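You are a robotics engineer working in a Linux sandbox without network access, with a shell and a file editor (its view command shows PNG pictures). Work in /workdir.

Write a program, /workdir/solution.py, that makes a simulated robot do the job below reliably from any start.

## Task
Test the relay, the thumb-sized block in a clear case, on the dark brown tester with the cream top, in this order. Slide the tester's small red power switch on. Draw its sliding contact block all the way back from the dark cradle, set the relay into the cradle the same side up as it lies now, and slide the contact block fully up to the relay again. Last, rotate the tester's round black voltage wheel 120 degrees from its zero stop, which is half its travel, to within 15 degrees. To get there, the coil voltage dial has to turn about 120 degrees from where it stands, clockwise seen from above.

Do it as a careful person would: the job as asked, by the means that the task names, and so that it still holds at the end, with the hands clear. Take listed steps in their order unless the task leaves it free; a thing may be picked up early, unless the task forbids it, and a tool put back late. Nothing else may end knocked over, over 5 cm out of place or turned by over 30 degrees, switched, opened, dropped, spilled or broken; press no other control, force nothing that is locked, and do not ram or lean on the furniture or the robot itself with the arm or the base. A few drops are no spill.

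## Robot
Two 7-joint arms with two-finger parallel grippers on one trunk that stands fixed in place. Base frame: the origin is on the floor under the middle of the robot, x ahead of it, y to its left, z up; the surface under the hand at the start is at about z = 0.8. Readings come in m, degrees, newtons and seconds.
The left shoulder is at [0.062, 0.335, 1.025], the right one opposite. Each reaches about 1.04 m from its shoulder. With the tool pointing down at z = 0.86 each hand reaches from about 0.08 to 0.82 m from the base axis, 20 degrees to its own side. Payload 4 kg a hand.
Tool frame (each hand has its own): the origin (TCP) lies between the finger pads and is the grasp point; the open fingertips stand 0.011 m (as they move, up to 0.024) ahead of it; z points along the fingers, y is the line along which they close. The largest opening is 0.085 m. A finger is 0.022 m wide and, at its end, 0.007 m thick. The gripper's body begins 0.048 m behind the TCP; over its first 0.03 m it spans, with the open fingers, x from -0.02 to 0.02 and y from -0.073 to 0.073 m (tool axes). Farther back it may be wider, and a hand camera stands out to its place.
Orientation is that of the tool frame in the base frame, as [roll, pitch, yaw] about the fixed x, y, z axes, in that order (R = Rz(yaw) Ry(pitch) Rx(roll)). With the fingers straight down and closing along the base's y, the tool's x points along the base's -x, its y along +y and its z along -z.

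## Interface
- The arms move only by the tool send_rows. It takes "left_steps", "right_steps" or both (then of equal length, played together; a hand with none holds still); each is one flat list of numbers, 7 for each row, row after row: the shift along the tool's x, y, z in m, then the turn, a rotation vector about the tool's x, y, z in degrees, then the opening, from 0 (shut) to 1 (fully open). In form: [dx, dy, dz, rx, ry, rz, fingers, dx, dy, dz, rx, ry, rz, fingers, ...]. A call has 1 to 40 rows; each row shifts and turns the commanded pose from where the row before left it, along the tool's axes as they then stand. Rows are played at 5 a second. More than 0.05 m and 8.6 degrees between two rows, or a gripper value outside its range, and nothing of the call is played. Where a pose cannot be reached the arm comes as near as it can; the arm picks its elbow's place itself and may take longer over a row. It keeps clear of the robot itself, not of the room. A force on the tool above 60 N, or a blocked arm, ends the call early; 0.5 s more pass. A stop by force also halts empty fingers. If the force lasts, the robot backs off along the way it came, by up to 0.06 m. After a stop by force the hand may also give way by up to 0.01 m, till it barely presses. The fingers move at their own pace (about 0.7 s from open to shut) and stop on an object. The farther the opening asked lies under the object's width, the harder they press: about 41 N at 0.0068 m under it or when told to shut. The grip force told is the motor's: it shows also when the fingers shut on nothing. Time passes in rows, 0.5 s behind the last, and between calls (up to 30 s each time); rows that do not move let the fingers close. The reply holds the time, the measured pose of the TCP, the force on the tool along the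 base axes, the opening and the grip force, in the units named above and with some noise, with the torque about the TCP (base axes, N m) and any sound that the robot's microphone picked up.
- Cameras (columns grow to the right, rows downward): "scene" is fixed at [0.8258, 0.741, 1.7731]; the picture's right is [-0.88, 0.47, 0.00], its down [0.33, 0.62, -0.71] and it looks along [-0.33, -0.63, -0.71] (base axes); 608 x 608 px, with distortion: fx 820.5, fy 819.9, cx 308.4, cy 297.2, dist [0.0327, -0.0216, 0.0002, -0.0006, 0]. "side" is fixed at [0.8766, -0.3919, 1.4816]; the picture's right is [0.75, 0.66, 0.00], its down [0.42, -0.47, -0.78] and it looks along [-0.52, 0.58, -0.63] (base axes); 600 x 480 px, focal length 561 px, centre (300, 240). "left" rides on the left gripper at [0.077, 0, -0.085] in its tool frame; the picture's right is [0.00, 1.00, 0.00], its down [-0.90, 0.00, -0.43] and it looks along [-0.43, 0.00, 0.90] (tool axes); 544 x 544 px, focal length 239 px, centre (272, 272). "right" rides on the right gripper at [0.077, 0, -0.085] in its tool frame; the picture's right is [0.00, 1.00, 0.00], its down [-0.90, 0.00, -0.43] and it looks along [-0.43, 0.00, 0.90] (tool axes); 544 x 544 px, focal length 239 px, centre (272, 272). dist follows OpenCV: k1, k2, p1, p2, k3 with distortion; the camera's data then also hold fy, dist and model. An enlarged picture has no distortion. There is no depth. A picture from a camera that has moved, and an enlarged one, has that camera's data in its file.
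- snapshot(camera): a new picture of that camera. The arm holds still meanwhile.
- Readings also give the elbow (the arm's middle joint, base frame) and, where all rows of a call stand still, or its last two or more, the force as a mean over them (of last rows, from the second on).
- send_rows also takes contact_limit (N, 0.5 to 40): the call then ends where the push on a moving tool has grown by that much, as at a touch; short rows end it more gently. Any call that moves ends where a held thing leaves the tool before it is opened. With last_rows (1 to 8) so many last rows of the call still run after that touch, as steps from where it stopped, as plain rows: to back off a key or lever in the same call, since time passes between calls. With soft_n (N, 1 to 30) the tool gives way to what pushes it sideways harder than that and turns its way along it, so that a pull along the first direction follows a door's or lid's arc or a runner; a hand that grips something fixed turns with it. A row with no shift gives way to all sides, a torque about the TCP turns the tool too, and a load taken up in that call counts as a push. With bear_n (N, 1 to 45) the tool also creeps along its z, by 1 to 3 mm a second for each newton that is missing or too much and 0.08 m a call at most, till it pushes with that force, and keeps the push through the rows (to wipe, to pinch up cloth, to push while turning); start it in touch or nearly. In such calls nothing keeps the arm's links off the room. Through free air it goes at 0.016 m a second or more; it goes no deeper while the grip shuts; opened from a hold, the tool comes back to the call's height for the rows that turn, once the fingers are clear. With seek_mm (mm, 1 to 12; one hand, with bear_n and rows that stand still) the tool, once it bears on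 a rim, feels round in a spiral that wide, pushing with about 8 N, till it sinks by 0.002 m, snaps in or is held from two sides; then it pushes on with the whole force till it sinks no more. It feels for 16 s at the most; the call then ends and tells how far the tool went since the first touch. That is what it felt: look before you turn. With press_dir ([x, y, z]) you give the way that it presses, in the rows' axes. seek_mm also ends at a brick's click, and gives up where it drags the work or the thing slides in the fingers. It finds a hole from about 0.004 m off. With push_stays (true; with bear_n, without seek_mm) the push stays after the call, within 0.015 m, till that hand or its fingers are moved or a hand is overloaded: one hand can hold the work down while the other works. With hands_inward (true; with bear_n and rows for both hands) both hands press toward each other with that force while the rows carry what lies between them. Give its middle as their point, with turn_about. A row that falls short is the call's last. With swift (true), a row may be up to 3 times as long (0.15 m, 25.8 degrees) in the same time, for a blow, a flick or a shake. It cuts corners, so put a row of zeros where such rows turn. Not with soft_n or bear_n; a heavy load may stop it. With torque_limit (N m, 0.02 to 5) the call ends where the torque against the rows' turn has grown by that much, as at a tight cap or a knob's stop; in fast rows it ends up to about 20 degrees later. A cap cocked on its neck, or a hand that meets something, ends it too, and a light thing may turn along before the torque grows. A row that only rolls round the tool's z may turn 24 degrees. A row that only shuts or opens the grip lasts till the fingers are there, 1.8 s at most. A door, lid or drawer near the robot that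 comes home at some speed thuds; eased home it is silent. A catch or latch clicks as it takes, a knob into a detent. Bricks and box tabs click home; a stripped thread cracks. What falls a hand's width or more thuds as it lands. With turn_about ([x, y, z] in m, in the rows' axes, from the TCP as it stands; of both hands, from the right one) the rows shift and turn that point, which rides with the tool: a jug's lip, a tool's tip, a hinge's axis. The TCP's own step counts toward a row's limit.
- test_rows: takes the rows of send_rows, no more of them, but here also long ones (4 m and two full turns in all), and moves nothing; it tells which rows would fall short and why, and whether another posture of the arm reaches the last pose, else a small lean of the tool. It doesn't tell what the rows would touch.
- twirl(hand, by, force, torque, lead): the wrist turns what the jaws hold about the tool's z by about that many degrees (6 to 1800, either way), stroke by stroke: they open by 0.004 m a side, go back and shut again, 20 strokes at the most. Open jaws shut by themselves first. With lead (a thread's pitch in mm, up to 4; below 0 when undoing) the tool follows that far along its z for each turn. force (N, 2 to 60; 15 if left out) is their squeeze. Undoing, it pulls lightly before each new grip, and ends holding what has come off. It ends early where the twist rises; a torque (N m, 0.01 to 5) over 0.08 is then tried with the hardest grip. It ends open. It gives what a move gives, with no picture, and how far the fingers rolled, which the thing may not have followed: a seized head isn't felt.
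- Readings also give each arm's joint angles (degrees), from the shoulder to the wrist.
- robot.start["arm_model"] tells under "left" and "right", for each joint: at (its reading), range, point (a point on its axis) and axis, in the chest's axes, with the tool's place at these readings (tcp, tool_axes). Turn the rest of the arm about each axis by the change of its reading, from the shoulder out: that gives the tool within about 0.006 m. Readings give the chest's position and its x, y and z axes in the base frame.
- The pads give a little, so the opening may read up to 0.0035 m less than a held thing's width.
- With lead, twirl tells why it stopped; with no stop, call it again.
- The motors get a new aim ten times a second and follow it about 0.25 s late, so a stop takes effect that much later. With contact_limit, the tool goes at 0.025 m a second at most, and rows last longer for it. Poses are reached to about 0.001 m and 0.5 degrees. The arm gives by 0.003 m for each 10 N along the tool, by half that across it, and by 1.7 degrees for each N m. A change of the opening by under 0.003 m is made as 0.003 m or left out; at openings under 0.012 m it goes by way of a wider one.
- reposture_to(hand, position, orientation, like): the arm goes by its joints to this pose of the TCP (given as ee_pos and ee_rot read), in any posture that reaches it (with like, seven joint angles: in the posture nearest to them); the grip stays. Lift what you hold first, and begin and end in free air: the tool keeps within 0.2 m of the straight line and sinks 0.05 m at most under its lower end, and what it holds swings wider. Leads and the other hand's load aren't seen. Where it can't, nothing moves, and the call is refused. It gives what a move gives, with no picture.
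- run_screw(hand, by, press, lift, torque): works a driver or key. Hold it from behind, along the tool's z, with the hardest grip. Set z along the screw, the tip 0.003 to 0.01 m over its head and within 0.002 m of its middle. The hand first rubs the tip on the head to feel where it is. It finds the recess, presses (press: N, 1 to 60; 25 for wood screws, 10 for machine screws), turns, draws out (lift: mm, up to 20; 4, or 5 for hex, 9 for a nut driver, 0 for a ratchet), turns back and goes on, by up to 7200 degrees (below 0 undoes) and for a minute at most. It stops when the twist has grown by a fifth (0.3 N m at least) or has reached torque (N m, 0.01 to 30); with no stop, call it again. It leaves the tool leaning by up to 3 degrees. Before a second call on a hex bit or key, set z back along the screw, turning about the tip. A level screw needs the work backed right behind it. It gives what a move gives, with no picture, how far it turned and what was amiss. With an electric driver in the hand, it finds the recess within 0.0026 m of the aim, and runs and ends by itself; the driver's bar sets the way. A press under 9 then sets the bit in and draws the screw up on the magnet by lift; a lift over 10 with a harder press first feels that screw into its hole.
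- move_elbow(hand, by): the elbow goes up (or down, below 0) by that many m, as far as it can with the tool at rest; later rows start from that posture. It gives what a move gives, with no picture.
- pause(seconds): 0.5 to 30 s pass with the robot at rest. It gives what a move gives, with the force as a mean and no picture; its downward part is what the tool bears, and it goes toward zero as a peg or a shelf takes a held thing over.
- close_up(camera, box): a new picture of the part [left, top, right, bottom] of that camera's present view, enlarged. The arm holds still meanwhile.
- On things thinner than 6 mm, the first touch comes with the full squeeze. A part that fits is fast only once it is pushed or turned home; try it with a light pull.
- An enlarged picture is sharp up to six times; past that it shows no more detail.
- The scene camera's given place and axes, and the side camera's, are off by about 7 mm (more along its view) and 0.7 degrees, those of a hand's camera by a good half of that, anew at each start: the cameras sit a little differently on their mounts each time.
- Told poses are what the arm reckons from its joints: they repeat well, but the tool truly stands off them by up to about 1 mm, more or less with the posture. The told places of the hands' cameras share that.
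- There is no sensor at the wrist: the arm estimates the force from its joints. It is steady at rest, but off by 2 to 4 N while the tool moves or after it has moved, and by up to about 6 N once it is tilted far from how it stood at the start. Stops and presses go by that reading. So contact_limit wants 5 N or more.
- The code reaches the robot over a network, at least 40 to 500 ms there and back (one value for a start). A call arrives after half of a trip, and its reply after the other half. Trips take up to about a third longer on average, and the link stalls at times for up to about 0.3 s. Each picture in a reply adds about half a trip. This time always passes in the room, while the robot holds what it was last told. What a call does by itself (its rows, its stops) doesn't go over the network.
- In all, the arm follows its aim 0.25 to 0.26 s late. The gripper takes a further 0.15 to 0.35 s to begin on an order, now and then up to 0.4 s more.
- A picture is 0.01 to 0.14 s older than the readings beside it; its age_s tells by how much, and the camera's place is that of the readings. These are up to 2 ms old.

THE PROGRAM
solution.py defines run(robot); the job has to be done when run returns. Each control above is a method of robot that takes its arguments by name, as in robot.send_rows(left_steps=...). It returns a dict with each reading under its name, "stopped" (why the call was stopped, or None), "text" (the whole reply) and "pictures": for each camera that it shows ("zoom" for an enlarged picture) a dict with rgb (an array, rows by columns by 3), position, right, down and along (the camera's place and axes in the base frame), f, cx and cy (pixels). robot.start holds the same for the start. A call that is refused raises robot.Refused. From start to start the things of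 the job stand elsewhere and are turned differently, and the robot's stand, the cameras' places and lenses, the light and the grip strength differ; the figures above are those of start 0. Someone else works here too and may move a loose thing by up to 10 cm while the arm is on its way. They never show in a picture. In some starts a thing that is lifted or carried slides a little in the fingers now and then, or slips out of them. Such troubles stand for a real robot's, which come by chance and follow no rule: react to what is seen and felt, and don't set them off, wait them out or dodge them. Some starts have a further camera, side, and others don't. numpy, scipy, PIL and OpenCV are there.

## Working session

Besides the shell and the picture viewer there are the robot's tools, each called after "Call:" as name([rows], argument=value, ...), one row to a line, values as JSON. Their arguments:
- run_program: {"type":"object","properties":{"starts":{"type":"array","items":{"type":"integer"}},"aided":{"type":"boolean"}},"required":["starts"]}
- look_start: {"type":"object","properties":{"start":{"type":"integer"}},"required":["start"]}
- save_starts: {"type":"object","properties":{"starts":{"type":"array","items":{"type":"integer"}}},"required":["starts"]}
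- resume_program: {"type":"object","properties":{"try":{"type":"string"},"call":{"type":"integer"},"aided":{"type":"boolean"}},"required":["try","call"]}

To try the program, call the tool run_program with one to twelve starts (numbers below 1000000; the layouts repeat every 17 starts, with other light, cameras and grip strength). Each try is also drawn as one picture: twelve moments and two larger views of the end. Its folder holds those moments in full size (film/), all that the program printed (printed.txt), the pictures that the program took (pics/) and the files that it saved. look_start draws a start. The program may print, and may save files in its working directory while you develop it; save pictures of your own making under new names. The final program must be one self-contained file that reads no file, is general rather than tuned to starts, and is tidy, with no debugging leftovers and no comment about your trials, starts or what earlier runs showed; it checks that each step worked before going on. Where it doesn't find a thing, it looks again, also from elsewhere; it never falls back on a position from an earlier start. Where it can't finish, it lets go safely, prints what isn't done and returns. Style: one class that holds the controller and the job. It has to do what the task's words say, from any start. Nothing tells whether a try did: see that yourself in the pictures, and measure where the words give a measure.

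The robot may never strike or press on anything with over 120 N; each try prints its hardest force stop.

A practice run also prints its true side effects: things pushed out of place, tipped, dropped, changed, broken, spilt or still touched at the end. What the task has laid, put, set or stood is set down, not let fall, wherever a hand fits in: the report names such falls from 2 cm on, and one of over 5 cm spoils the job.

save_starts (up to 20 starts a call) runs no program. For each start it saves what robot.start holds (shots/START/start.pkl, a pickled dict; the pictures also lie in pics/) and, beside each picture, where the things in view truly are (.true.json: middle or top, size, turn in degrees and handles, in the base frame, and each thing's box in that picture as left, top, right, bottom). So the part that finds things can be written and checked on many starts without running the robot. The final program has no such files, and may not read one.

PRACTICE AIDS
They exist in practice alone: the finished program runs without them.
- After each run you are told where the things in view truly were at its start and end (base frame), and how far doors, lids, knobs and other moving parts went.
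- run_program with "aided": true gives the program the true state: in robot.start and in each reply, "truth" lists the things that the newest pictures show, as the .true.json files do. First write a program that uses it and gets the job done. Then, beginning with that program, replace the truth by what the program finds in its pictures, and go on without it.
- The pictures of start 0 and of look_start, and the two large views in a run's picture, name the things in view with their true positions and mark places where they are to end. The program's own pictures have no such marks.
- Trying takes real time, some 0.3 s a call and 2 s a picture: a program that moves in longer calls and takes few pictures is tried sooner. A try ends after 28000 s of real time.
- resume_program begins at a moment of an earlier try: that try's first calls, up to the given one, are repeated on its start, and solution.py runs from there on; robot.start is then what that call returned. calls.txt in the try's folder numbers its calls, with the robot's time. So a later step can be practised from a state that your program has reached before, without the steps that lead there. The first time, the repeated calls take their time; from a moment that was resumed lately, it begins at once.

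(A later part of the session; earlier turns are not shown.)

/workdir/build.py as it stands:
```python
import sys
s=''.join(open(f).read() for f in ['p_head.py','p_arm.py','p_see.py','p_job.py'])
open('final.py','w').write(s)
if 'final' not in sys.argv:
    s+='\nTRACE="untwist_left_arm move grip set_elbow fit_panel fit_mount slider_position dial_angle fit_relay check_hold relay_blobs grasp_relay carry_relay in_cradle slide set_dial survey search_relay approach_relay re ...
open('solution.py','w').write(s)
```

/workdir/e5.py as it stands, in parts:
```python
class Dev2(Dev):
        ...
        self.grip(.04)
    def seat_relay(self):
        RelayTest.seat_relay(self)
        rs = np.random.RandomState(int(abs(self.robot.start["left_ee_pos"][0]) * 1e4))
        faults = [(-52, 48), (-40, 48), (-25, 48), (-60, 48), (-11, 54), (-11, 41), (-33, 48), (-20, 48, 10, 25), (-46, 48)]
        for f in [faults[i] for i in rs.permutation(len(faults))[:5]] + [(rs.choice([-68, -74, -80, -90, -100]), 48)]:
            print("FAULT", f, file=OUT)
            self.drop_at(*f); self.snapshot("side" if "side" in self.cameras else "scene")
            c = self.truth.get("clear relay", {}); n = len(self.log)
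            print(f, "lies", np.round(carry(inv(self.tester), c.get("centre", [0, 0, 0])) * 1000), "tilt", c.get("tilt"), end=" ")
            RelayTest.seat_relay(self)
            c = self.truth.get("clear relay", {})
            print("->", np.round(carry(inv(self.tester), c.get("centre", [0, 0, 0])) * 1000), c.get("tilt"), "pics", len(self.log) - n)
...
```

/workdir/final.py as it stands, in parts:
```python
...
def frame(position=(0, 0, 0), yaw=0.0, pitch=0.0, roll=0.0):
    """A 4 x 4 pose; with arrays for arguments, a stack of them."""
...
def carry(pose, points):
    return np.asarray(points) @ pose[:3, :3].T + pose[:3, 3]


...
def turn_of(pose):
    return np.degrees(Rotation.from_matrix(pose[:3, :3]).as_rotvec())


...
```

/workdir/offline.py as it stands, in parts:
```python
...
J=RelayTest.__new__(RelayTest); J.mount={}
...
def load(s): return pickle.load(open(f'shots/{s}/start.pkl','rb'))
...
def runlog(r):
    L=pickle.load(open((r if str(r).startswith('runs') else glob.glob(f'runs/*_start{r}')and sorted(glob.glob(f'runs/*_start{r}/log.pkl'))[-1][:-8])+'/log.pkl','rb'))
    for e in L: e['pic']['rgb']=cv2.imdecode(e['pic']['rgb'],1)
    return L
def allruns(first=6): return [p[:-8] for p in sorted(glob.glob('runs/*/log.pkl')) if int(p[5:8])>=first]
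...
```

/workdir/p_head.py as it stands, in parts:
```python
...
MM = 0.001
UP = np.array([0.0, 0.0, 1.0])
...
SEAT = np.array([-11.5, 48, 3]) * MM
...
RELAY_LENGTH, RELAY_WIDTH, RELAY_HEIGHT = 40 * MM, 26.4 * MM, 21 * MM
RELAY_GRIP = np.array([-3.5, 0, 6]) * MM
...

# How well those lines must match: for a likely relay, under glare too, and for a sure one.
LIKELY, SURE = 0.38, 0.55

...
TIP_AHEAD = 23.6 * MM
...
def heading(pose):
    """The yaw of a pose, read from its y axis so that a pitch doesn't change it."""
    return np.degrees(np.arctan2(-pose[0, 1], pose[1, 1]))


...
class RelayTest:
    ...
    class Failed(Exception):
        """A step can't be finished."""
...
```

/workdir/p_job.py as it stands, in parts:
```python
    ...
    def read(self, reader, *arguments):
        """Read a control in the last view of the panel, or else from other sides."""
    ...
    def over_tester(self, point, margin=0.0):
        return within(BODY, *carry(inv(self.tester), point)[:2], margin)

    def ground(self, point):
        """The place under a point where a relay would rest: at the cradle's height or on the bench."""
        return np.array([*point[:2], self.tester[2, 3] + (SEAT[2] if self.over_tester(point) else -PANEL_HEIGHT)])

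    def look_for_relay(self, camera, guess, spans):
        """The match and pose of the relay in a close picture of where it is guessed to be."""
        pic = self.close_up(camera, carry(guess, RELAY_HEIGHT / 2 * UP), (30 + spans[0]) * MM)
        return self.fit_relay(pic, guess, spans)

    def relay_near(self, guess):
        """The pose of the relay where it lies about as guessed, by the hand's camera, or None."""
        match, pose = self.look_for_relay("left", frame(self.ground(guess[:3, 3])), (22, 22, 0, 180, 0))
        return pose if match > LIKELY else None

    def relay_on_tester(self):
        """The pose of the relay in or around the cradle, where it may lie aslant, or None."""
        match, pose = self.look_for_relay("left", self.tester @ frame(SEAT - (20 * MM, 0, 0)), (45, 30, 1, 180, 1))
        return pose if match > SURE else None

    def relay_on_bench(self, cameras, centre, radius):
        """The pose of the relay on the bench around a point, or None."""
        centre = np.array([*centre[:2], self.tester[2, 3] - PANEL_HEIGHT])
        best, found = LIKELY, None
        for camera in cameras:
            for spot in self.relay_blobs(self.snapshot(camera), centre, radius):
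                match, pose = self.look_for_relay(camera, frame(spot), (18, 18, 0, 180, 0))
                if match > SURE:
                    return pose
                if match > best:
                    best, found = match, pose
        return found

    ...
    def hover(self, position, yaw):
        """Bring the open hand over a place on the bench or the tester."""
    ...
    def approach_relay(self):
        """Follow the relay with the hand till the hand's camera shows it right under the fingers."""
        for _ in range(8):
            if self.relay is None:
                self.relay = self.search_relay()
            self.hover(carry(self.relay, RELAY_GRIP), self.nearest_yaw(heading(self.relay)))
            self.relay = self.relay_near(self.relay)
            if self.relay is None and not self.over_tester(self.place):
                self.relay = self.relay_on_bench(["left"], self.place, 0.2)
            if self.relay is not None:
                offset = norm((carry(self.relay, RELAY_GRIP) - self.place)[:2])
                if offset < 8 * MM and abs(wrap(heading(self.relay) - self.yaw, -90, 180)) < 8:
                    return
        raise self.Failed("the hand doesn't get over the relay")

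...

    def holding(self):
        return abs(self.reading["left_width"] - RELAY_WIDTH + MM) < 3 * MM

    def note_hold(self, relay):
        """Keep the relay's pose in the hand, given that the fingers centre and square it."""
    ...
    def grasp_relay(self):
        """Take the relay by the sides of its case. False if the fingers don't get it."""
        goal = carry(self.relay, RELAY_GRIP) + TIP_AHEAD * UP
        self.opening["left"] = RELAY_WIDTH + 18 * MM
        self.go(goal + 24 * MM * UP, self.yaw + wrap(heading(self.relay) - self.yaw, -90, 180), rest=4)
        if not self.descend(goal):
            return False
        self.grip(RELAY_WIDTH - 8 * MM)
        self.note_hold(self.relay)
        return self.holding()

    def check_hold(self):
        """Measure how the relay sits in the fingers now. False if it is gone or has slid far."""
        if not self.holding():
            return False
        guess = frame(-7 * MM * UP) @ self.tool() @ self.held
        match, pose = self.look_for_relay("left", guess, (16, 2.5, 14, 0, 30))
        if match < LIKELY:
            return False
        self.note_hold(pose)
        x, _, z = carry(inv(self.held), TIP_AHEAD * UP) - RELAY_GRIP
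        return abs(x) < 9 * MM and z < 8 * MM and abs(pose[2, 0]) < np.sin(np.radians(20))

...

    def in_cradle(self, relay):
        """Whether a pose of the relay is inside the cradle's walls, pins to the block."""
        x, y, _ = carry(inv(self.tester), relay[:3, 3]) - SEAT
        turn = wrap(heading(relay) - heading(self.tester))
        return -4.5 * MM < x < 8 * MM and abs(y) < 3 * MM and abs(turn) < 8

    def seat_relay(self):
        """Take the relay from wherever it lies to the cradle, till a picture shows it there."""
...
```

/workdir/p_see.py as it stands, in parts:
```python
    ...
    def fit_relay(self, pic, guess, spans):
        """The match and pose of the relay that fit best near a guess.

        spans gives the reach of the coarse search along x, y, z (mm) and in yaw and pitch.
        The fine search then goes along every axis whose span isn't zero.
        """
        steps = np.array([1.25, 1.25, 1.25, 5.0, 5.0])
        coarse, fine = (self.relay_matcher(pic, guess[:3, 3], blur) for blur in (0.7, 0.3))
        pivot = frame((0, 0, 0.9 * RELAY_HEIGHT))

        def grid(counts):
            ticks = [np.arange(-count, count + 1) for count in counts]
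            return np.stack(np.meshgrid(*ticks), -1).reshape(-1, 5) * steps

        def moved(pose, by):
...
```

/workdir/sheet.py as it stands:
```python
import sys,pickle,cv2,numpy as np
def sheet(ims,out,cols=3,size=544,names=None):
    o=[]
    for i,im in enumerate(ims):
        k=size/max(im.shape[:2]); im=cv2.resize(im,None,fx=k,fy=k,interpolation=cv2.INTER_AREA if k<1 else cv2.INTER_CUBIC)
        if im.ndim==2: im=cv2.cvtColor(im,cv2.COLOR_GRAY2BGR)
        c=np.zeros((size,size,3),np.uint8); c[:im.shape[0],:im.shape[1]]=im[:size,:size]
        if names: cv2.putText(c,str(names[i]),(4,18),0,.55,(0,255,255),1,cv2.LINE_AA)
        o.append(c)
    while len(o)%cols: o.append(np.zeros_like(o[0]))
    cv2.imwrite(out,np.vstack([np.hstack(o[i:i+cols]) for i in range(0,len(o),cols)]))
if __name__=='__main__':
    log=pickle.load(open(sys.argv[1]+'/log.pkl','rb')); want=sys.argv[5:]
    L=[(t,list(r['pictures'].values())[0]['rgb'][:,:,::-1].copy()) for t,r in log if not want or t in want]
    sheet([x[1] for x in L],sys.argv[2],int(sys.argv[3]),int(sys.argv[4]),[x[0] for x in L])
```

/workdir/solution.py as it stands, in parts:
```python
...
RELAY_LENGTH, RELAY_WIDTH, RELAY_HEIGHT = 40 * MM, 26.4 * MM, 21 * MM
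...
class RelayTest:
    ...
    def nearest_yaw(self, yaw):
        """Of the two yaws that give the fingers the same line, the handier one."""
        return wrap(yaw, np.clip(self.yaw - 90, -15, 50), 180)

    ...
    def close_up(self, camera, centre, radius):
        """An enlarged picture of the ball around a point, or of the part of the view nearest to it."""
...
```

```bash
cd /workdir && sed -i 's/\[1.25, 1.25, 1.25, 5.0, 5.0\]/[1.25, 1.25, 1.25, 5.0, 5.0, 5.0]/; s/reshape(-1, 5) \* steps/reshape(-1, 6) * steps/; s/and in yaw and pitch\.$/and in yaw, pitch and roll./' p_see.py && cat > t18.py <<'E'
from offline import *
from multiprocessing import Pool
cv2.setNumThreads(1)
X=[]
for r in allruns(10):
    for i,e in enumerate(runlog(r)):
        w=e['where'][-1] if e['where'] else ''; c=e['truth'].get('clear relay')
        if w=='approach_relay' and c and e['cam']=='left' and e['pic']['f']>450:
            X.append((r,i,e['pic'],e['tester'],c))
MIR=np.diag([1,-1,1,1.])
def job(a):
    r,i,pic,T,c=a
    on=c['centre'][2]>.84
    g=frame([*c['centre'][:2],T[2,3]+(.003 if on else -.038)])
    m,q=J.fit_relay(pic,g,(8,8,0,180,0,0))
    mm,_=J.fit_relay(pic,q@MIR,(3,3,0,5,0,0))
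    m6,q6=J.fit_relay(pic,q,(1,1,1,1,1,1))
    l=inv(T)@q6
    return (c['tilt'],*carry(inv(T),c['centre'])*1000,m,mm,m6,*carry(inv(T),q[:3,3])[:2]*1000,carry(l,(0,0,.0105))[2]*1000,*turn_of(inv(q)@q6)[:2])
with Pool(2) as p: R=np.array(p.map(job,X))
print('tilt x y z | m mirror m6 | x y level | z6 roll pitch')
flat=(R[:,0]<1)&(R[:,3]>11)&(R[:,3]<14)
print(flat.sum());print(R[flat].min(0).round(2));print(R[flat].max(0).round(2))
b=(R[:,0]<1)&(R[:,3]<0);print(b.sum(),R[b][:,4:7].min(0),R[b][:,4:7].max(0))
print(R[R[:,0]>1].round(2))
E
OMP_NUM_THREADS=1 OPENBLAS_NUM_THREADS=1 python3 t18.py
```

```text
tilt x y z | m mirror m6 | x y level | z6 roll pitch
47
[  0.   -15.3   46.94  12.38   0.65   0.28   0.66 -15.42  46.76  13.52  -1.85  -4.  ]
[ 0.   -6.19 49.45 13.97  0.82  0.44  0.82 -6.75 49.14 14.92  2.5   3.35]
16 [0.699 0.389 0.705] [0.878 0.529 0.881]
[[  13.    -50.41   45.84   14.72    0.67    0.41    0.78  -52.91   45.69   16.1     2.13   -9.29]
 [  13.    -50.41   45.84   14.72    0.67    0.38    0.77  -53.06   45.68   16.41   -1.25  -10.5 ]
 [   9.    -21.2    47.08   14.72    0.52    0.26    0.76  -17.15   46.92   16.09    0.62    9.25]
 [  11.    -11.28   41.8    15.72    0.64    0.29    0.74  -10.51   43.52   14.49   -6.5     0.6 ]
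 [  13.    -50.32   47.71   14.72    0.68    0.37    0.79  -53.13   47.71   16.39   -2.8    -9.25]
 [ 180.   -127.22   50.94  -28.28    0.49    0.31    0.5  -119.83   49.89  -27.81   -0.65    1.85]
 [ 180.   -127.22   50.94  -28.28    0.47    0.3     0.48 -119.86   49.74  -26.68   -1.85    3.35]
 [ 180.   -127.22   50.94  -28.28    0.      0.      0.   -128.91   47.67  -31.53  -20.97  -19.95]
 [ 180.   -127.22   50.94  -28.28    0.      0.      0.   -128.91   47.67  -31.53  -20.97  -19.95]
 [ 180.   -127.22   50.94  -28.28    0.47    0.67    0.51 -127.34   51.12  -25.15   -2.53   -5.24]
 [ 180.    -10.21   48.24   12.72    0.44    0.36    0.49  -17.94   48.38   13.92   -0.66    6.74]
 [ 178.    -20.17   48.11   13.72    0.47    0.66    0.51  -19.86   47.79   16.91   -2.54   -6.74]
 [ 180.    -10.36   48.12   12.72    0.44    0.59    0.48   -7.86   48.29   14.9    -1.24   -6.75]
 [  11.    -11.38   41.59   15.4     0.64    0.29    0.74  -10.35   43.93   14.83   -7.39    0.39]
 [   9.    -21.78   47.68   15.4     0.53    0.3     0.79  -18.4    48.     16.09    0.05    9.85]
 [  11.     -9.88   52.97   15.4     0.55    0.28    0.68   -9.3    52.24   14.87    9.85   -0.  ]
 [  10.     -9.08   52.25   15.4     0.55    0.3     0.65   -8.57   50.84   13.76    8.05   -2.5 ]
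 [  10.     -9.42   52.25   15.4     0.55    0.31    0.65   -8.84   50.84   13.89    8.6     0.  ]
 [  14.    -49.01   47.97   14.4     0.68    0.4     0.8   -51.66   48.31   16.29   -4.    -11.1 ]
 [ 180.   -126.68   47.86  -28.6     0.42    0.33    0.46 -118.72   48.59  -29.41   -2.7     3.4 ]
 [ 180.   -126.68   47.86  -28.6     0.47    0.66    0.49 -125.64   48.43  -26.17   -1.25   -4.  ]
 [ 180.   -118.89   44.33  -28.6     0.49    0.34    0.55 -124.2    49.63  -27.38    1.26    7.38]
 [ 180.   -118.89   44.33  -28.6     0.47    0.7     0.51 -119.67   44.16  -25.66   -0.65   -4.65]
 [ 180.    -10.71   47.96   12.4     0.46    0.71    0.5   -11.17   47.8    15.53   -1.25   -4.65]
 [  12.    -50.85   48.56   15.38    0.58    0.34    0.8   -50.84   48.41   14.92   -0.65  -14.25]
 [  11.     -8.92   53.07   16.38    0.41    0.26    0.56  -11.57   51.51   14.62   11.75   -0.65]
 [  10.     -8.93   51.2    16.38    0.43    0.22    0.5   -11.75   49.48   14.95   10.5     0.65]
 [  10.     -8.63   51.26   16.38    0.42    0.21    0.51  -11.31   49.7    16.03   11.78    1.09]
 [  13.    -51.39   49.01   15.01    0.59    0.3     0.83  -51.39   49.16   14.54   -0.    -13.65]
 [   9.    -20.99   47.98   15.01    0.49    0.27    0.59  -22.83   48.52   16.27   -0.04    5.5 ]
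 [  10.     -8.22   51.94   16.01    0.39    0.22    0.5   -10.57   50.69   15.44   11.75    0.  ]
 [  10.     -8.35   52.09   16.01    0.4     0.2     0.48  -10.99   50.52   14.94   12.35    1.2 ]
 [  12.    -27.34   50.05   16.01    0.5     0.28    0.6   -29.69   50.35   15.24   -1.3    11.1 ]
 [  90.    -93.13   10.94  -24.99    0.35    0.19    0.35  -98.43   11.01  -26.45    4.76   -4.44]
 [  90.    -93.13   10.94  -24.99    0.04    0.03    0.05 -101.73    7.69  -24.9    -3.07   -5.04]
 [  90.    -93.13   10.94  -24.99    0.      0.      0.    -94.82    7.68  -31.53  -20.97  -19.95]
 [  90.    -93.13   10.94  -24.99    0.35    0.19    0.36  -98.43   11.01  -27.02   -1.9    -1.83]]
```

```bash
cd /workdir && python3 - <<'E'
s=open('p_job.py').read()
a=s.index("    def relay_near("); b=s.index("    def relay_on_bench(")
s=s[:a]+'''    def relay_near(self, guess):
        """The pose of the relay where it lies about as guessed, by the hand's camera, or None."""
        guess = frame(self.ground(guess[:3, 3]))
        aslant = int(self.over_tester(guess[:3, 3]))
        pic = self.close_up("left", carry(guess, RELAY_HEIGHT / 2 * UP), 0.05)
        match, pose = self.fit_relay(pic, guess, (22, 22, aslant, 180, aslant, aslant))
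        underside, _ = self.fit_relay(pic, guess @ MIRRORED, (22, 22, 0, 180, 0, 0))
        if underside > max(match, SURE):
            raise self.Failed("the relay has turned over")
        return pose if match > LIKELY else None

    def relay_on_tester(self):
        """The pose of the relay in or around the cradle, where it may lie aslant, or None."""
        guess = self.tester @ frame(SEAT - (20 * MM, 0, 0))
        match, pose = self.look_for_relay("left", guess, (45, 30, 1, 180, 1, 1))
        return pose if match > SURE else None

'''+s[b:]
s=s.replace("(18, 18, 0, 180, 0)","(18, 18, 0, 180, 0, 0)").replace("(16, 2.5, 14, 0, 30)","(16, 2.5, 14, 0, 30, 0)")
s=s.replace("goal = carry(self.relay, RELAY_GRIP) + TIP_AHEAD * UP\n        self.opening","goal = self.ground(carry(self.relay, RELAY_GRIP)) + (RELAY_GRIP[2] + TIP_AHEAD) * UP\n        self.opening")
a=s.index("    def in_cradle("); b=s.index("    def seat_relay(")
s=s[:a]+'''    def in_cradle(self, relay):
        """Whether a pose of the relay is flat inside the cradle's walls, pins to the block."""
        offset = inv(self.tester @ frame(SEAT)) @ relay
        x, y, _ = offset[:3, 3]
        return -4.5 * MM < x < 8 * MM and abs(y) < 3 * MM and (np.abs(turn_of(offset)) < (6, 8, 8)).all()

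'''+s[b:]
s=s.replace('''        relay = self.relay_near(self.relay)
        if relay is None or not self.in_cradle(relay):
''','''        self.hover(carry(self.relay, RELAY_GRIP), self.nearest_yaw(heading(self.relay)))
        relay = self.relay_near(self.relay)
        if relay is None or not self.in_cradle(relay):
''')
open('p_job.py','w').write(s)
s=open('p_head.py').read()
s=s.replace("\n# How well those","\n# The relay's underside shows the same lines, mirrored.\nMIRRORED = np.diag([1.0, -1.0, 1.0, 1.0])\n\n# How well those")
open('p_head.py','w').write(s)
s=open('e5.py').read()
s=s.replace("faults = [(-52, 48), (-40, 48), (-25, 48), (-60, 48), (-11, 54), (-11, 41), (-33, 48), (-20, 48, 10, 25), (-46, 48)]","faults = [(-11, 54), (-11, 42), (-22, 48), (-11, 52), (-55, 44, 10, -30), (2, 48)]").replace("[:5]] + [(rs.choice([-68, -74, -80, -90, -100]), 48)]","[:4]] + [(rs.choice([-90, -100]), 48)]")
open('e5.py','w').write(s)
E
python3 build.py && cat e5.py >> solution.py; python3 - <<'E'
import pickle,os
print([s for s in sorted(map(int,os.listdir('/workdir/shots'))) if 'side' not in pickle.load(open(f'/workdir/shots/{s}/start.pkl','rb'))['pictures']])
E
```

```text
[]
```

Call:
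run_program(starts=[7,4], aided=true)

```text
start 7: the program ran to its end; ended at 379 s after 272 calls; force stops 0; side effects: none; picture: runs/012_start7/film.png
truly, at the start (base frame, m): relay tester power switch middle [0.564, 0.088, 0.845], slid to 0.0 (shut 0.0, open 0.012); contact block middle [0.617, 0.128, 0.855], slid to 0.0195 (shut 0.0, open 0.02); clear relay middle [0.414, 0.064, 0.81], turned -104.0 degrees; relay cradle top [0.588, 0.128, 0.841], turned -90.0 degrees; coil voltage dial middle [0.584, 0.032, 0.846], turned to 0.0 degrees (shut 0.0, open 240.0); test socket lid middle [0.613, -0.244, 0.853], turned to -0.0 degrees (shut 0.0, open 105.0); chip tester test key middle [0.568, -0.238, 0.84], slid to -0.0 (shut 0.0, open 0.002); chip tester power switch middle [0.567, -0.306, 0.845], slid to 0.0 (shut 0.0, open 0.012); chip tester middle [0.595, -0.28, 0.828], turned -90.0 degrees; spare memory chip middle [0.576, -0.118, 0.806], turned -82.0 degrees; spare memory chip middle [0.55, -0.118, 0.806], turned -98.0 degrees; spare memory chip middle [0.524, -0.118, 0.806], turned -90.0 degrees; chip tray middle [0.55, -0.09, 0.805], turned -90.0 degrees; window EPROM middle [0.577, -0.068, 0.806], turned -94.0 degrees; window EPROM middle [0.55, -0.068, 0.806], turned -89.0 degrees; window EPROM middle [0.523, -0.068, 0.806], turned -94.0 degrees
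truly, at the end (base frame, m): relay tester power switch middle [0.564, 0.076, 0.845], slid to 0.012 (shut 0.0, open 0.012); contact block middle [0.617, 0.128, 0.855], slid to 0.0194 (shut 0.0, open 0.02); clear relay middle [0.585, 0.127, 0.851], turned -90.0 degrees; relay cradle top [0.588, 0.128, 0.841], turned -90.0 degrees; coil voltage dial middle [0.584, 0.032, 0.846], turned to 120.1 degrees (shut 0.0, open 240.0); sprung relay contacts middle [0.608, 0.127, 0.852], slid to 0.0018 (shut 0.0, open 0.004); relay tester middle [0.594, 0.08, 0.822], turned -90.0 degrees; window EPROM middle [0.577, -0.068, 0.806], turned -94.0 degrees; window EPROM middle [0.55, -0.068, 0.806], turned -89.0 degrees; window EPROM middle [0.523, -0.068, 0.806], turned -94.0 degrees; chip tray middle [0.55, -0.09, 0.805], turned -90.0 degrees; spare memory chip middle [0.576, -0.118, 0.806], turned -82.0 degrees; spare memory chip middle [0.55, -0.118, 0.806], turned -98.0 degrees; UV eraser start key middle [0.807, -0.058, 0.874], slid to -0.0 (shut 0.0, open 0.002); spare memory chip middle [0.524, -0.118, 0.806], turned -90.0 degrees; red scrap tray middle [0.85, 0.145, 0.813], turned -90.0 degrees
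truly, parts that move: relay tester power switch slides from 0 (shut) to 12 (open) mm: 0 at the start, 0 to 12 on the way, 12 at the end; contact block slides from 0 (shut) to 20 (open) mm: 19.5 at the start, -0 to 19.5 on the way, 19.4 at the end; coil voltage dial turns from 0 (shut) to 240 (open) degrees: 0 at the start, 0 to 120.1 on the way, 120.1 at the end; test socket lid turns from 0 (shut) to 105 (open) degrees: -0 at the start, -0 to -0 on the way, -0 at the end; chip tester test key slides from 0 (shut) to 2 (open) mm: -0 at the start, -0 to -0 on the way, -0 at the end; chip tester power switch slides from 0 (shut) to 12 (open) mm: 0 at the start, 0 to 0 on the way, 0 at the end; UV eraser power switch slides from 0 (shut) to 12 (open) mm: 0 at the start, 0 to 0 on the way, 0 at the end; sprung relay contacts slides from 0 (shut) to 4 (open) mm: -0 at the start, -0 to 1.9 on the way, 1.8 at the end
(2, 48) lies [ 2. 48. 13.] tilt 0 -> [-9. 48. 13.] 0 pics 6
(-22, 48) lies [-19.  47.  15.] tilt 8 -> [-7. 47. 13.] 0 pics 6
(-11, 52) lies [-9. 51. 16.] tilt 9 -> [-9. 46. 13.] 0 pics 6
(-11, 42) lies [-8. 44. 16.] tilt 10 -> [-8. 48. 13.] 0 pics 6
(np.int64(-100), 48) lies [-98.  49. -28.] tilt 0 -> [-9. 47. 13.] 0 pics 6
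The relay is in the tester, the power is on and the dial is set.

start 4: the program ran to its end; ended at 310 s after 174 calls; force stops 0; side effects: none; picture: runs/012_start4/film.png
truly, at the start (base frame, m): relay tester power switch middle [0.564, 0.088, 0.845], slid to 0.0 (shut 0.0, open 0.012); contact block middle [0.617, 0.128, 0.855], slid to 0.0195 (shut 0.0, open 0.02); clear relay middle [0.28, 0.101, 0.81], turned 153.0 degrees; relay cradle top [0.588, 0.128, 0.841], turned -90.0 degrees; coil voltage dial middle [0.584, 0.032, 0.846], turned to 0.0 degrees (shut 0.0, open 240.0); chip tester test key middle [0.568, -0.238, 0.84], slid to -0.0 (shut 0.0, open 0.002); test socket lid middle [0.613, -0.244, 0.853], turned to -0.0 degrees (shut 0.0, open 105.0); chip tester power switch middle [0.567, -0.306, 0.845], slid to 0.0 (shut 0.0, open 0.012); spare memory chip middle [0.524, -0.118, 0.806], turned -90.0 degrees; spare memory chip middle [0.55, -0.118, 0.806], turned -98.0 degrees; spare memory chip middle [0.576, -0.118, 0.806], turned -82.0 degrees; chip tray middle [0.55, -0.09, 0.805], turned -90.0 degrees; chip tester middle [0.595, -0.28, 0.828], turned -90.0 degrees; window EPROM middle [0.523, -0.068, 0.806], turned -94.0 degrees; window EPROM middle [0.55, -0.068, 0.806], turned -89.0 degrees; window EPROM middle [0.577, -0.068, 0.806], turned -94.0 degrees
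truly, at the end (base frame, m): relay tester power switch middle [0.564, 0.076, 0.845], slid to 0.012 (shut 0.0, open 0.012); contact block middle [0.636, 0.128, 0.855], slid to 0.0 (shut 0.0, open 0.02); clear relay middle [0.592, 0.136, 0.854], turned -90.0 degrees; relay cradle top [0.588, 0.128, 0.841], turned -90.0 degrees; coil voltage dial middle [0.584, 0.032, 0.846], turned to 0.0 degrees (shut 0.0, open 240.0); sprung relay contacts middle [0.625, 0.127, 0.852], slid to -0.0 (shut 0.0, open 0.004); relay tester middle [0.594, 0.08, 0.822], turned -90.0 degrees; window EPROM middle [0.577, -0.068, 0.806], turned -94.0 degrees; window EPROM middle [0.55, -0.068, 0.806], turned -89.0 degrees; window EPROM middle [0.523, -0.068, 0.806], turned -94.0 degrees; chip tray middle [0.55, -0.09, 0.805], turned -90.0 degrees; spare memory chip middle [0.576, -0.118, 0.806], turned -82.0 degrees; spare memory chip middle [0.55, -0.118, 0.806], turned -98.0 degrees; spare memory chip middle [0.524, -0.118, 0.806], turned -90.0 degrees; red scrap tray middle [0.85, 0.145, 0.813], turned -90.0 degrees; relay tester cord middle [0.874, 0.056, 0.816]
truly, parts that move: relay tester power switch slides from 0 (shut) to 12 (open) mm: 0 at the start, 0 to 12 on the way, 12 at the end; contact block slides from 0 (shut) to 20 (open) mm: 19.5 at the start, -0 to 19.5 on the way, 0 at the end; coil voltage dial turns from 0 (shut) to 240 (open) degrees: 0 at the start, 0 to 0 on the way, 0 at the end; chip tester test key slides from 0 (shut) to 2 (open) mm: -0 at the start, -0 to -0 on the way, -0 at the end; test socket lid turns from 0 (shut) to 105 (open) degrees: -0 at the start, -0 to -0 on the way, -0 at the end; chip tester power switch slides from 0 (shut) to 12 (open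) mm: 0 at the start, 0 to 0 on the way, 0 at the end; sprung relay contacts slides from 0 (shut) to 4 (open) mm: -0 at the start, -0 to -0 on the way, -0 at the end; UV eraser start key slides from 0 (shut) to 2 (open) mm: -0 at the start, -0 to -0 on the way, -0 at the end
(-11, 54) lies [-9. 53. 16.] tilt 10 Stopped: the relay doesn't come to lie in the cradle. Not done: setting the relay into the cradle, sliding the block up, turning the dial, the last check.
```

```bash
cd /workdir && sed -n '/FAULT/,$p' runs/012_start4/trace.txt | grep -E "fit_relay|check_hold|stopped|in_cradle|grasp_relay|grip " | sed -E 's/^ *//; s/fit_relay \((pic[0-9]+), [^)]*\)\) +->/\1/; s/cpu.*//; s/ el\[.*\] q\[[^]]*\]//' | cut -c1-190 | sed -n '12,36p'
```

```text
in_cradle ([590.7 135.5 845.1 y0.2 p0.5])  -> False  
grip (0.0184)  -> 0.0288  | t160 [587.6 134.1 870.8 y-179.9 p-0.0] F[-0.6, -2.6, 0.2] w0.0288 g35  
grasp_relay ()  -> False  
grip (0.0364)  -> 0.0364  | t162 [587.6 134.1 870.8 y-179.9 p-0.0] F[-0.7, -2.4, -0.8] w0.0364 g0  
pic26 (0.5649657, [590.5 137.0 845.0 y0.0 p1.2])  | TRUE ([0.591, 0.134, 0.854], 0.0, 11) 
pic26 (0.34548685, [582.1 132.3 841.2 y0.6 p-0.0])  | TRUE ([0.591, 0.134, 0.854], 0.0, 11) 
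in_cradle ([590.5 137.0 845.0 y0.0 p1.2])  -> False  
grip (0.0184)  -> 0.0292  | t178 [587.6 135.4 871.1 y-179.9 p-0.2] F[0.2, -3.5, -1.0] w0.0292 g35  
grasp_relay ()  -> False  
grip (0.0364)  -> 0.0368  | t180 [587.3 135.7 870.2 y-179.9 p-0.2] F[-0.9, -2.3, -0.6] w0.0368 g0  
pic28 (0.55966204, [586.3 136.7 839.9 y-0.7 p2.8])  | TRUE ([0.59, 0.136, 0.854], 0.0, 12) 
pic28 (0.34665343, [581.0 133.4 841.2 y0.6 p-0.0])  | TRUE ([0.59, 0.136, 0.854], 0.0, 12) 
in_cradle ([586.3 136.7 839.9 y-0.7 p2.8])  -> False  
grip (0.0184)  -> 0.0288  | t195 [582.9 135.6 871.3 y179.3 p0.1] F[-1.2, -3.4, -0.5] w0.0288 g35  
grasp_relay ()  -> False  
grip (0.0364)  -> 0.0368  | t197 [582.9 135.6 870.3 y179.3 p0.1] F[-0.5, -3.1, -0.5] w0.0368 g0  
pic30 (0.58151126, [590.9 137.6 843.4 y0.3 p-0.0])  | TRUE ([0.592, 0.135, 0.854], 0.0, 12) 
pic30 (0.35290357, [583.3 133.2 841.2 y0.6 p-0.0])  | TRUE ([0.592, 0.135, 0.854], 0.0, 12) 
in_cradle ([590.9 137.6 843.4 y0.3 p-0.0])  -> False  
grip (0.0184)  -> 0.0292  | t213 [587.5 136.1 871.3 y-179.8 p0.1] F[0.5, -2.6, -0.3] w0.0292 g35  
grasp_relay ()  -> False  
grip (0.0364)  -> 0.0368  | t215 [587.4 136.2 870.8 y-179.8 p0.1] F[0.9, -2.9, -0.4] w0.0368 g0  
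pic32 (0.59716976, [590.2 138.0 842.5 y0.3 p-0.6])  | TRUE ([0.592, 0.136, 0.854], 0.0, 12) 
pic32 (0.35369802, [582.9 133.6 841.2 y0.6 p-0.0])  | TRUE ([0.592, 0.136, 0.854], 0.0, 12) 
in_cradle ([590.2 138.0 842.5 y0.3 p-0.6])  -> False  
```

```bash
cd /workdir && python3 - <<'E'
s=open('p_job.py').read()
s=s.replace('''    def holding(self):
        return abs(self.reading["left_width"] - RELAY_WIDTH + MM) < 3 * MM
''','''    def holding(self):
        """Whether the fingers stand as wide as the relay, which may sit a little askew."""
        return -4 * MM < self.reading["left_width"] - RELAY_WIDTH < 5 * MM
''')
open('p_job.py','w').write(s)
E
python3 build.py && cat e5.py >> solution.py
```

```text
(no output)
```

Call:
run_program(starts=[4], aided=true)

```text
start 4: the program ran to its end; ended at 501 s after 336 calls; force stops 0; side effects: relay tipped; clear relay was let fall 4 cm into its place; picture: runs/013_start4/film.png
truly, at the start (base frame, m): relay tester power switch middle [0.564, 0.088, 0.845], slid to 0.0 (shut 0.0, open 0.012); contact block middle [0.617, 0.128, 0.855], slid to 0.0195 (shut 0.0, open 0.02); clear relay middle [0.28, 0.101, 0.81], turned 153.0 degrees; relay cradle top [0.588, 0.128, 0.841], turned -90.0 degrees; coil voltage dial middle [0.584, 0.032, 0.846], turned to 0.0 degrees (shut 0.0, open 240.0); chip tester test key middle [0.568, -0.238, 0.84], slid to -0.0 (shut 0.0, open 0.002); test socket lid middle [0.613, -0.244, 0.853], turned to -0.0 degrees (shut 0.0, open 105.0); chip tester power switch middle [0.567, -0.306, 0.845], slid to 0.0 (shut 0.0, open 0.012); spare memory chip middle [0.524, -0.118, 0.806], turned -90.0 degrees; spare memory chip middle [0.55, -0.118, 0.806], turned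 -98.0 degrees; spare memory chip middle [0.576, -0.118, 0.806], turned -82.0 degrees; chip tray middle [0.55, -0.09, 0.805], turned -90.0 degrees; chip tester middle [0.595, -0.28, 0.828], turned -90.0 degrees; window EPROM middle [0.523, -0.068, 0.806], turned -94.0 degrees; window EPROM middle [0.55, -0.068, 0.806], turned -89.0 degrees; window EPROM middle [0.577, -0.068, 0.806], turned -94.0 degrees
truly, at the end (base frame, m): relay tester power switch middle [0.564, 0.076, 0.845], slid to 0.012 (shut 0.0, open 0.012); contact block middle [0.636, 0.128, 0.855], slid to 0.0 (shut 0.0, open 0.02); clear relay middle [0.508, 0.127, 0.82], turned -91.0 degrees; relay cradle top [0.588, 0.128, 0.841], turned -90.0 degrees; coil voltage dial middle [0.584, 0.032, 0.846], turned to 0.0 degrees (shut 0.0, open 240.0); sprung relay contacts middle [0.625, 0.127, 0.852], slid to -0.0 (shut 0.0, open 0.004); relay tester middle [0.594, 0.08, 0.822], turned -90.0 degrees; window EPROM middle [0.577, -0.068, 0.806], turned -94.0 degrees; window EPROM middle [0.55, -0.068, 0.806], turned -89.0 degrees; window EPROM middle [0.523, -0.068, 0.806], turned -94.0 degrees; chip tray middle [0.55, -0.09, 0.805], turned -90.0 degrees; spare memory chip middle [0.576, -0.118, 0.806], turned -82.0 degrees; spare memory chip middle [0.55, -0.118, 0.806], turned -98.0 degrees; spare memory chip middle [0.524, -0.118, 0.806], turned -90.0 degrees; red scrap tray middle [0.85, 0.145, 0.813], turned -90.0 degrees; relay tester cord middle [0.874, 0.056, 0.816]
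truly, parts that move: relay tester power switch slides from 0 (shut) to 12 (open) mm: 0 at the start, 0 to 12 on the way, 12 at the end; contact block slides from 0 (shut) to 20 (open) mm: 19.5 at the start, -0 to 19.5 on the way, 0 at the end; coil voltage dial turns from 0 (shut) to 240 (open) degrees: 0 at the start, 0 to 0 on the way, 0 at the end; chip tester test key slides from 0 (shut) to 2 (open) mm: -0 at the start, -0 to -0 on the way, -0 at the end; test socket lid turns from 0 (shut) to 105 (open) degrees: -0 at the start, -0 to -0 on the way, -0 at the end; chip tester power switch slides from 0 (shut) to 12 (open) mm: 0 at the start, 0 to 0 on the way, 0 at the end; sprung relay contacts slides from 0 (shut) to 4 (open) mm: -0 at the start, -0 to -0 on the way, -0 at the end; UV eraser start key slides from 0 (shut) to 2 (open) mm: -0 at the start, -0 to -0 on the way, -0 at the end
(-11, 54) lies [-8. 52. 16.] tilt 10 -> [-6. 46. 13.] 0 pics 6
(-55, 44, 10, -30) lies [-59.  47.  12.] tilt 8 -> [-8. 48. 13.] 0 pics 7
(-11, 42) lies [-8. 43. 16.] tilt 11 -> [-8. 48. 13.] 0 pics 6
(-11, 52) lies [-8. 51. 16.] tilt 10 -> [-6. 46. 13.] 0 pics 6
(np.int64(-90), 48) lies [-91.  48. -18.] tilt 90 Stopped: the relay isn't to be seen. Not done: setting the relay into the cradle, sliding the block up, turning the dial, the last check.
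```

```bash
cd /workdir && python3 build.py && tail -3 solution.py
```

```text
    spy = Spy(robot); d = spy.dev = Dev(spy)
    try: d.run()
    finally: pickle.dump(d.log, open("log.pkl", "wb"))
```

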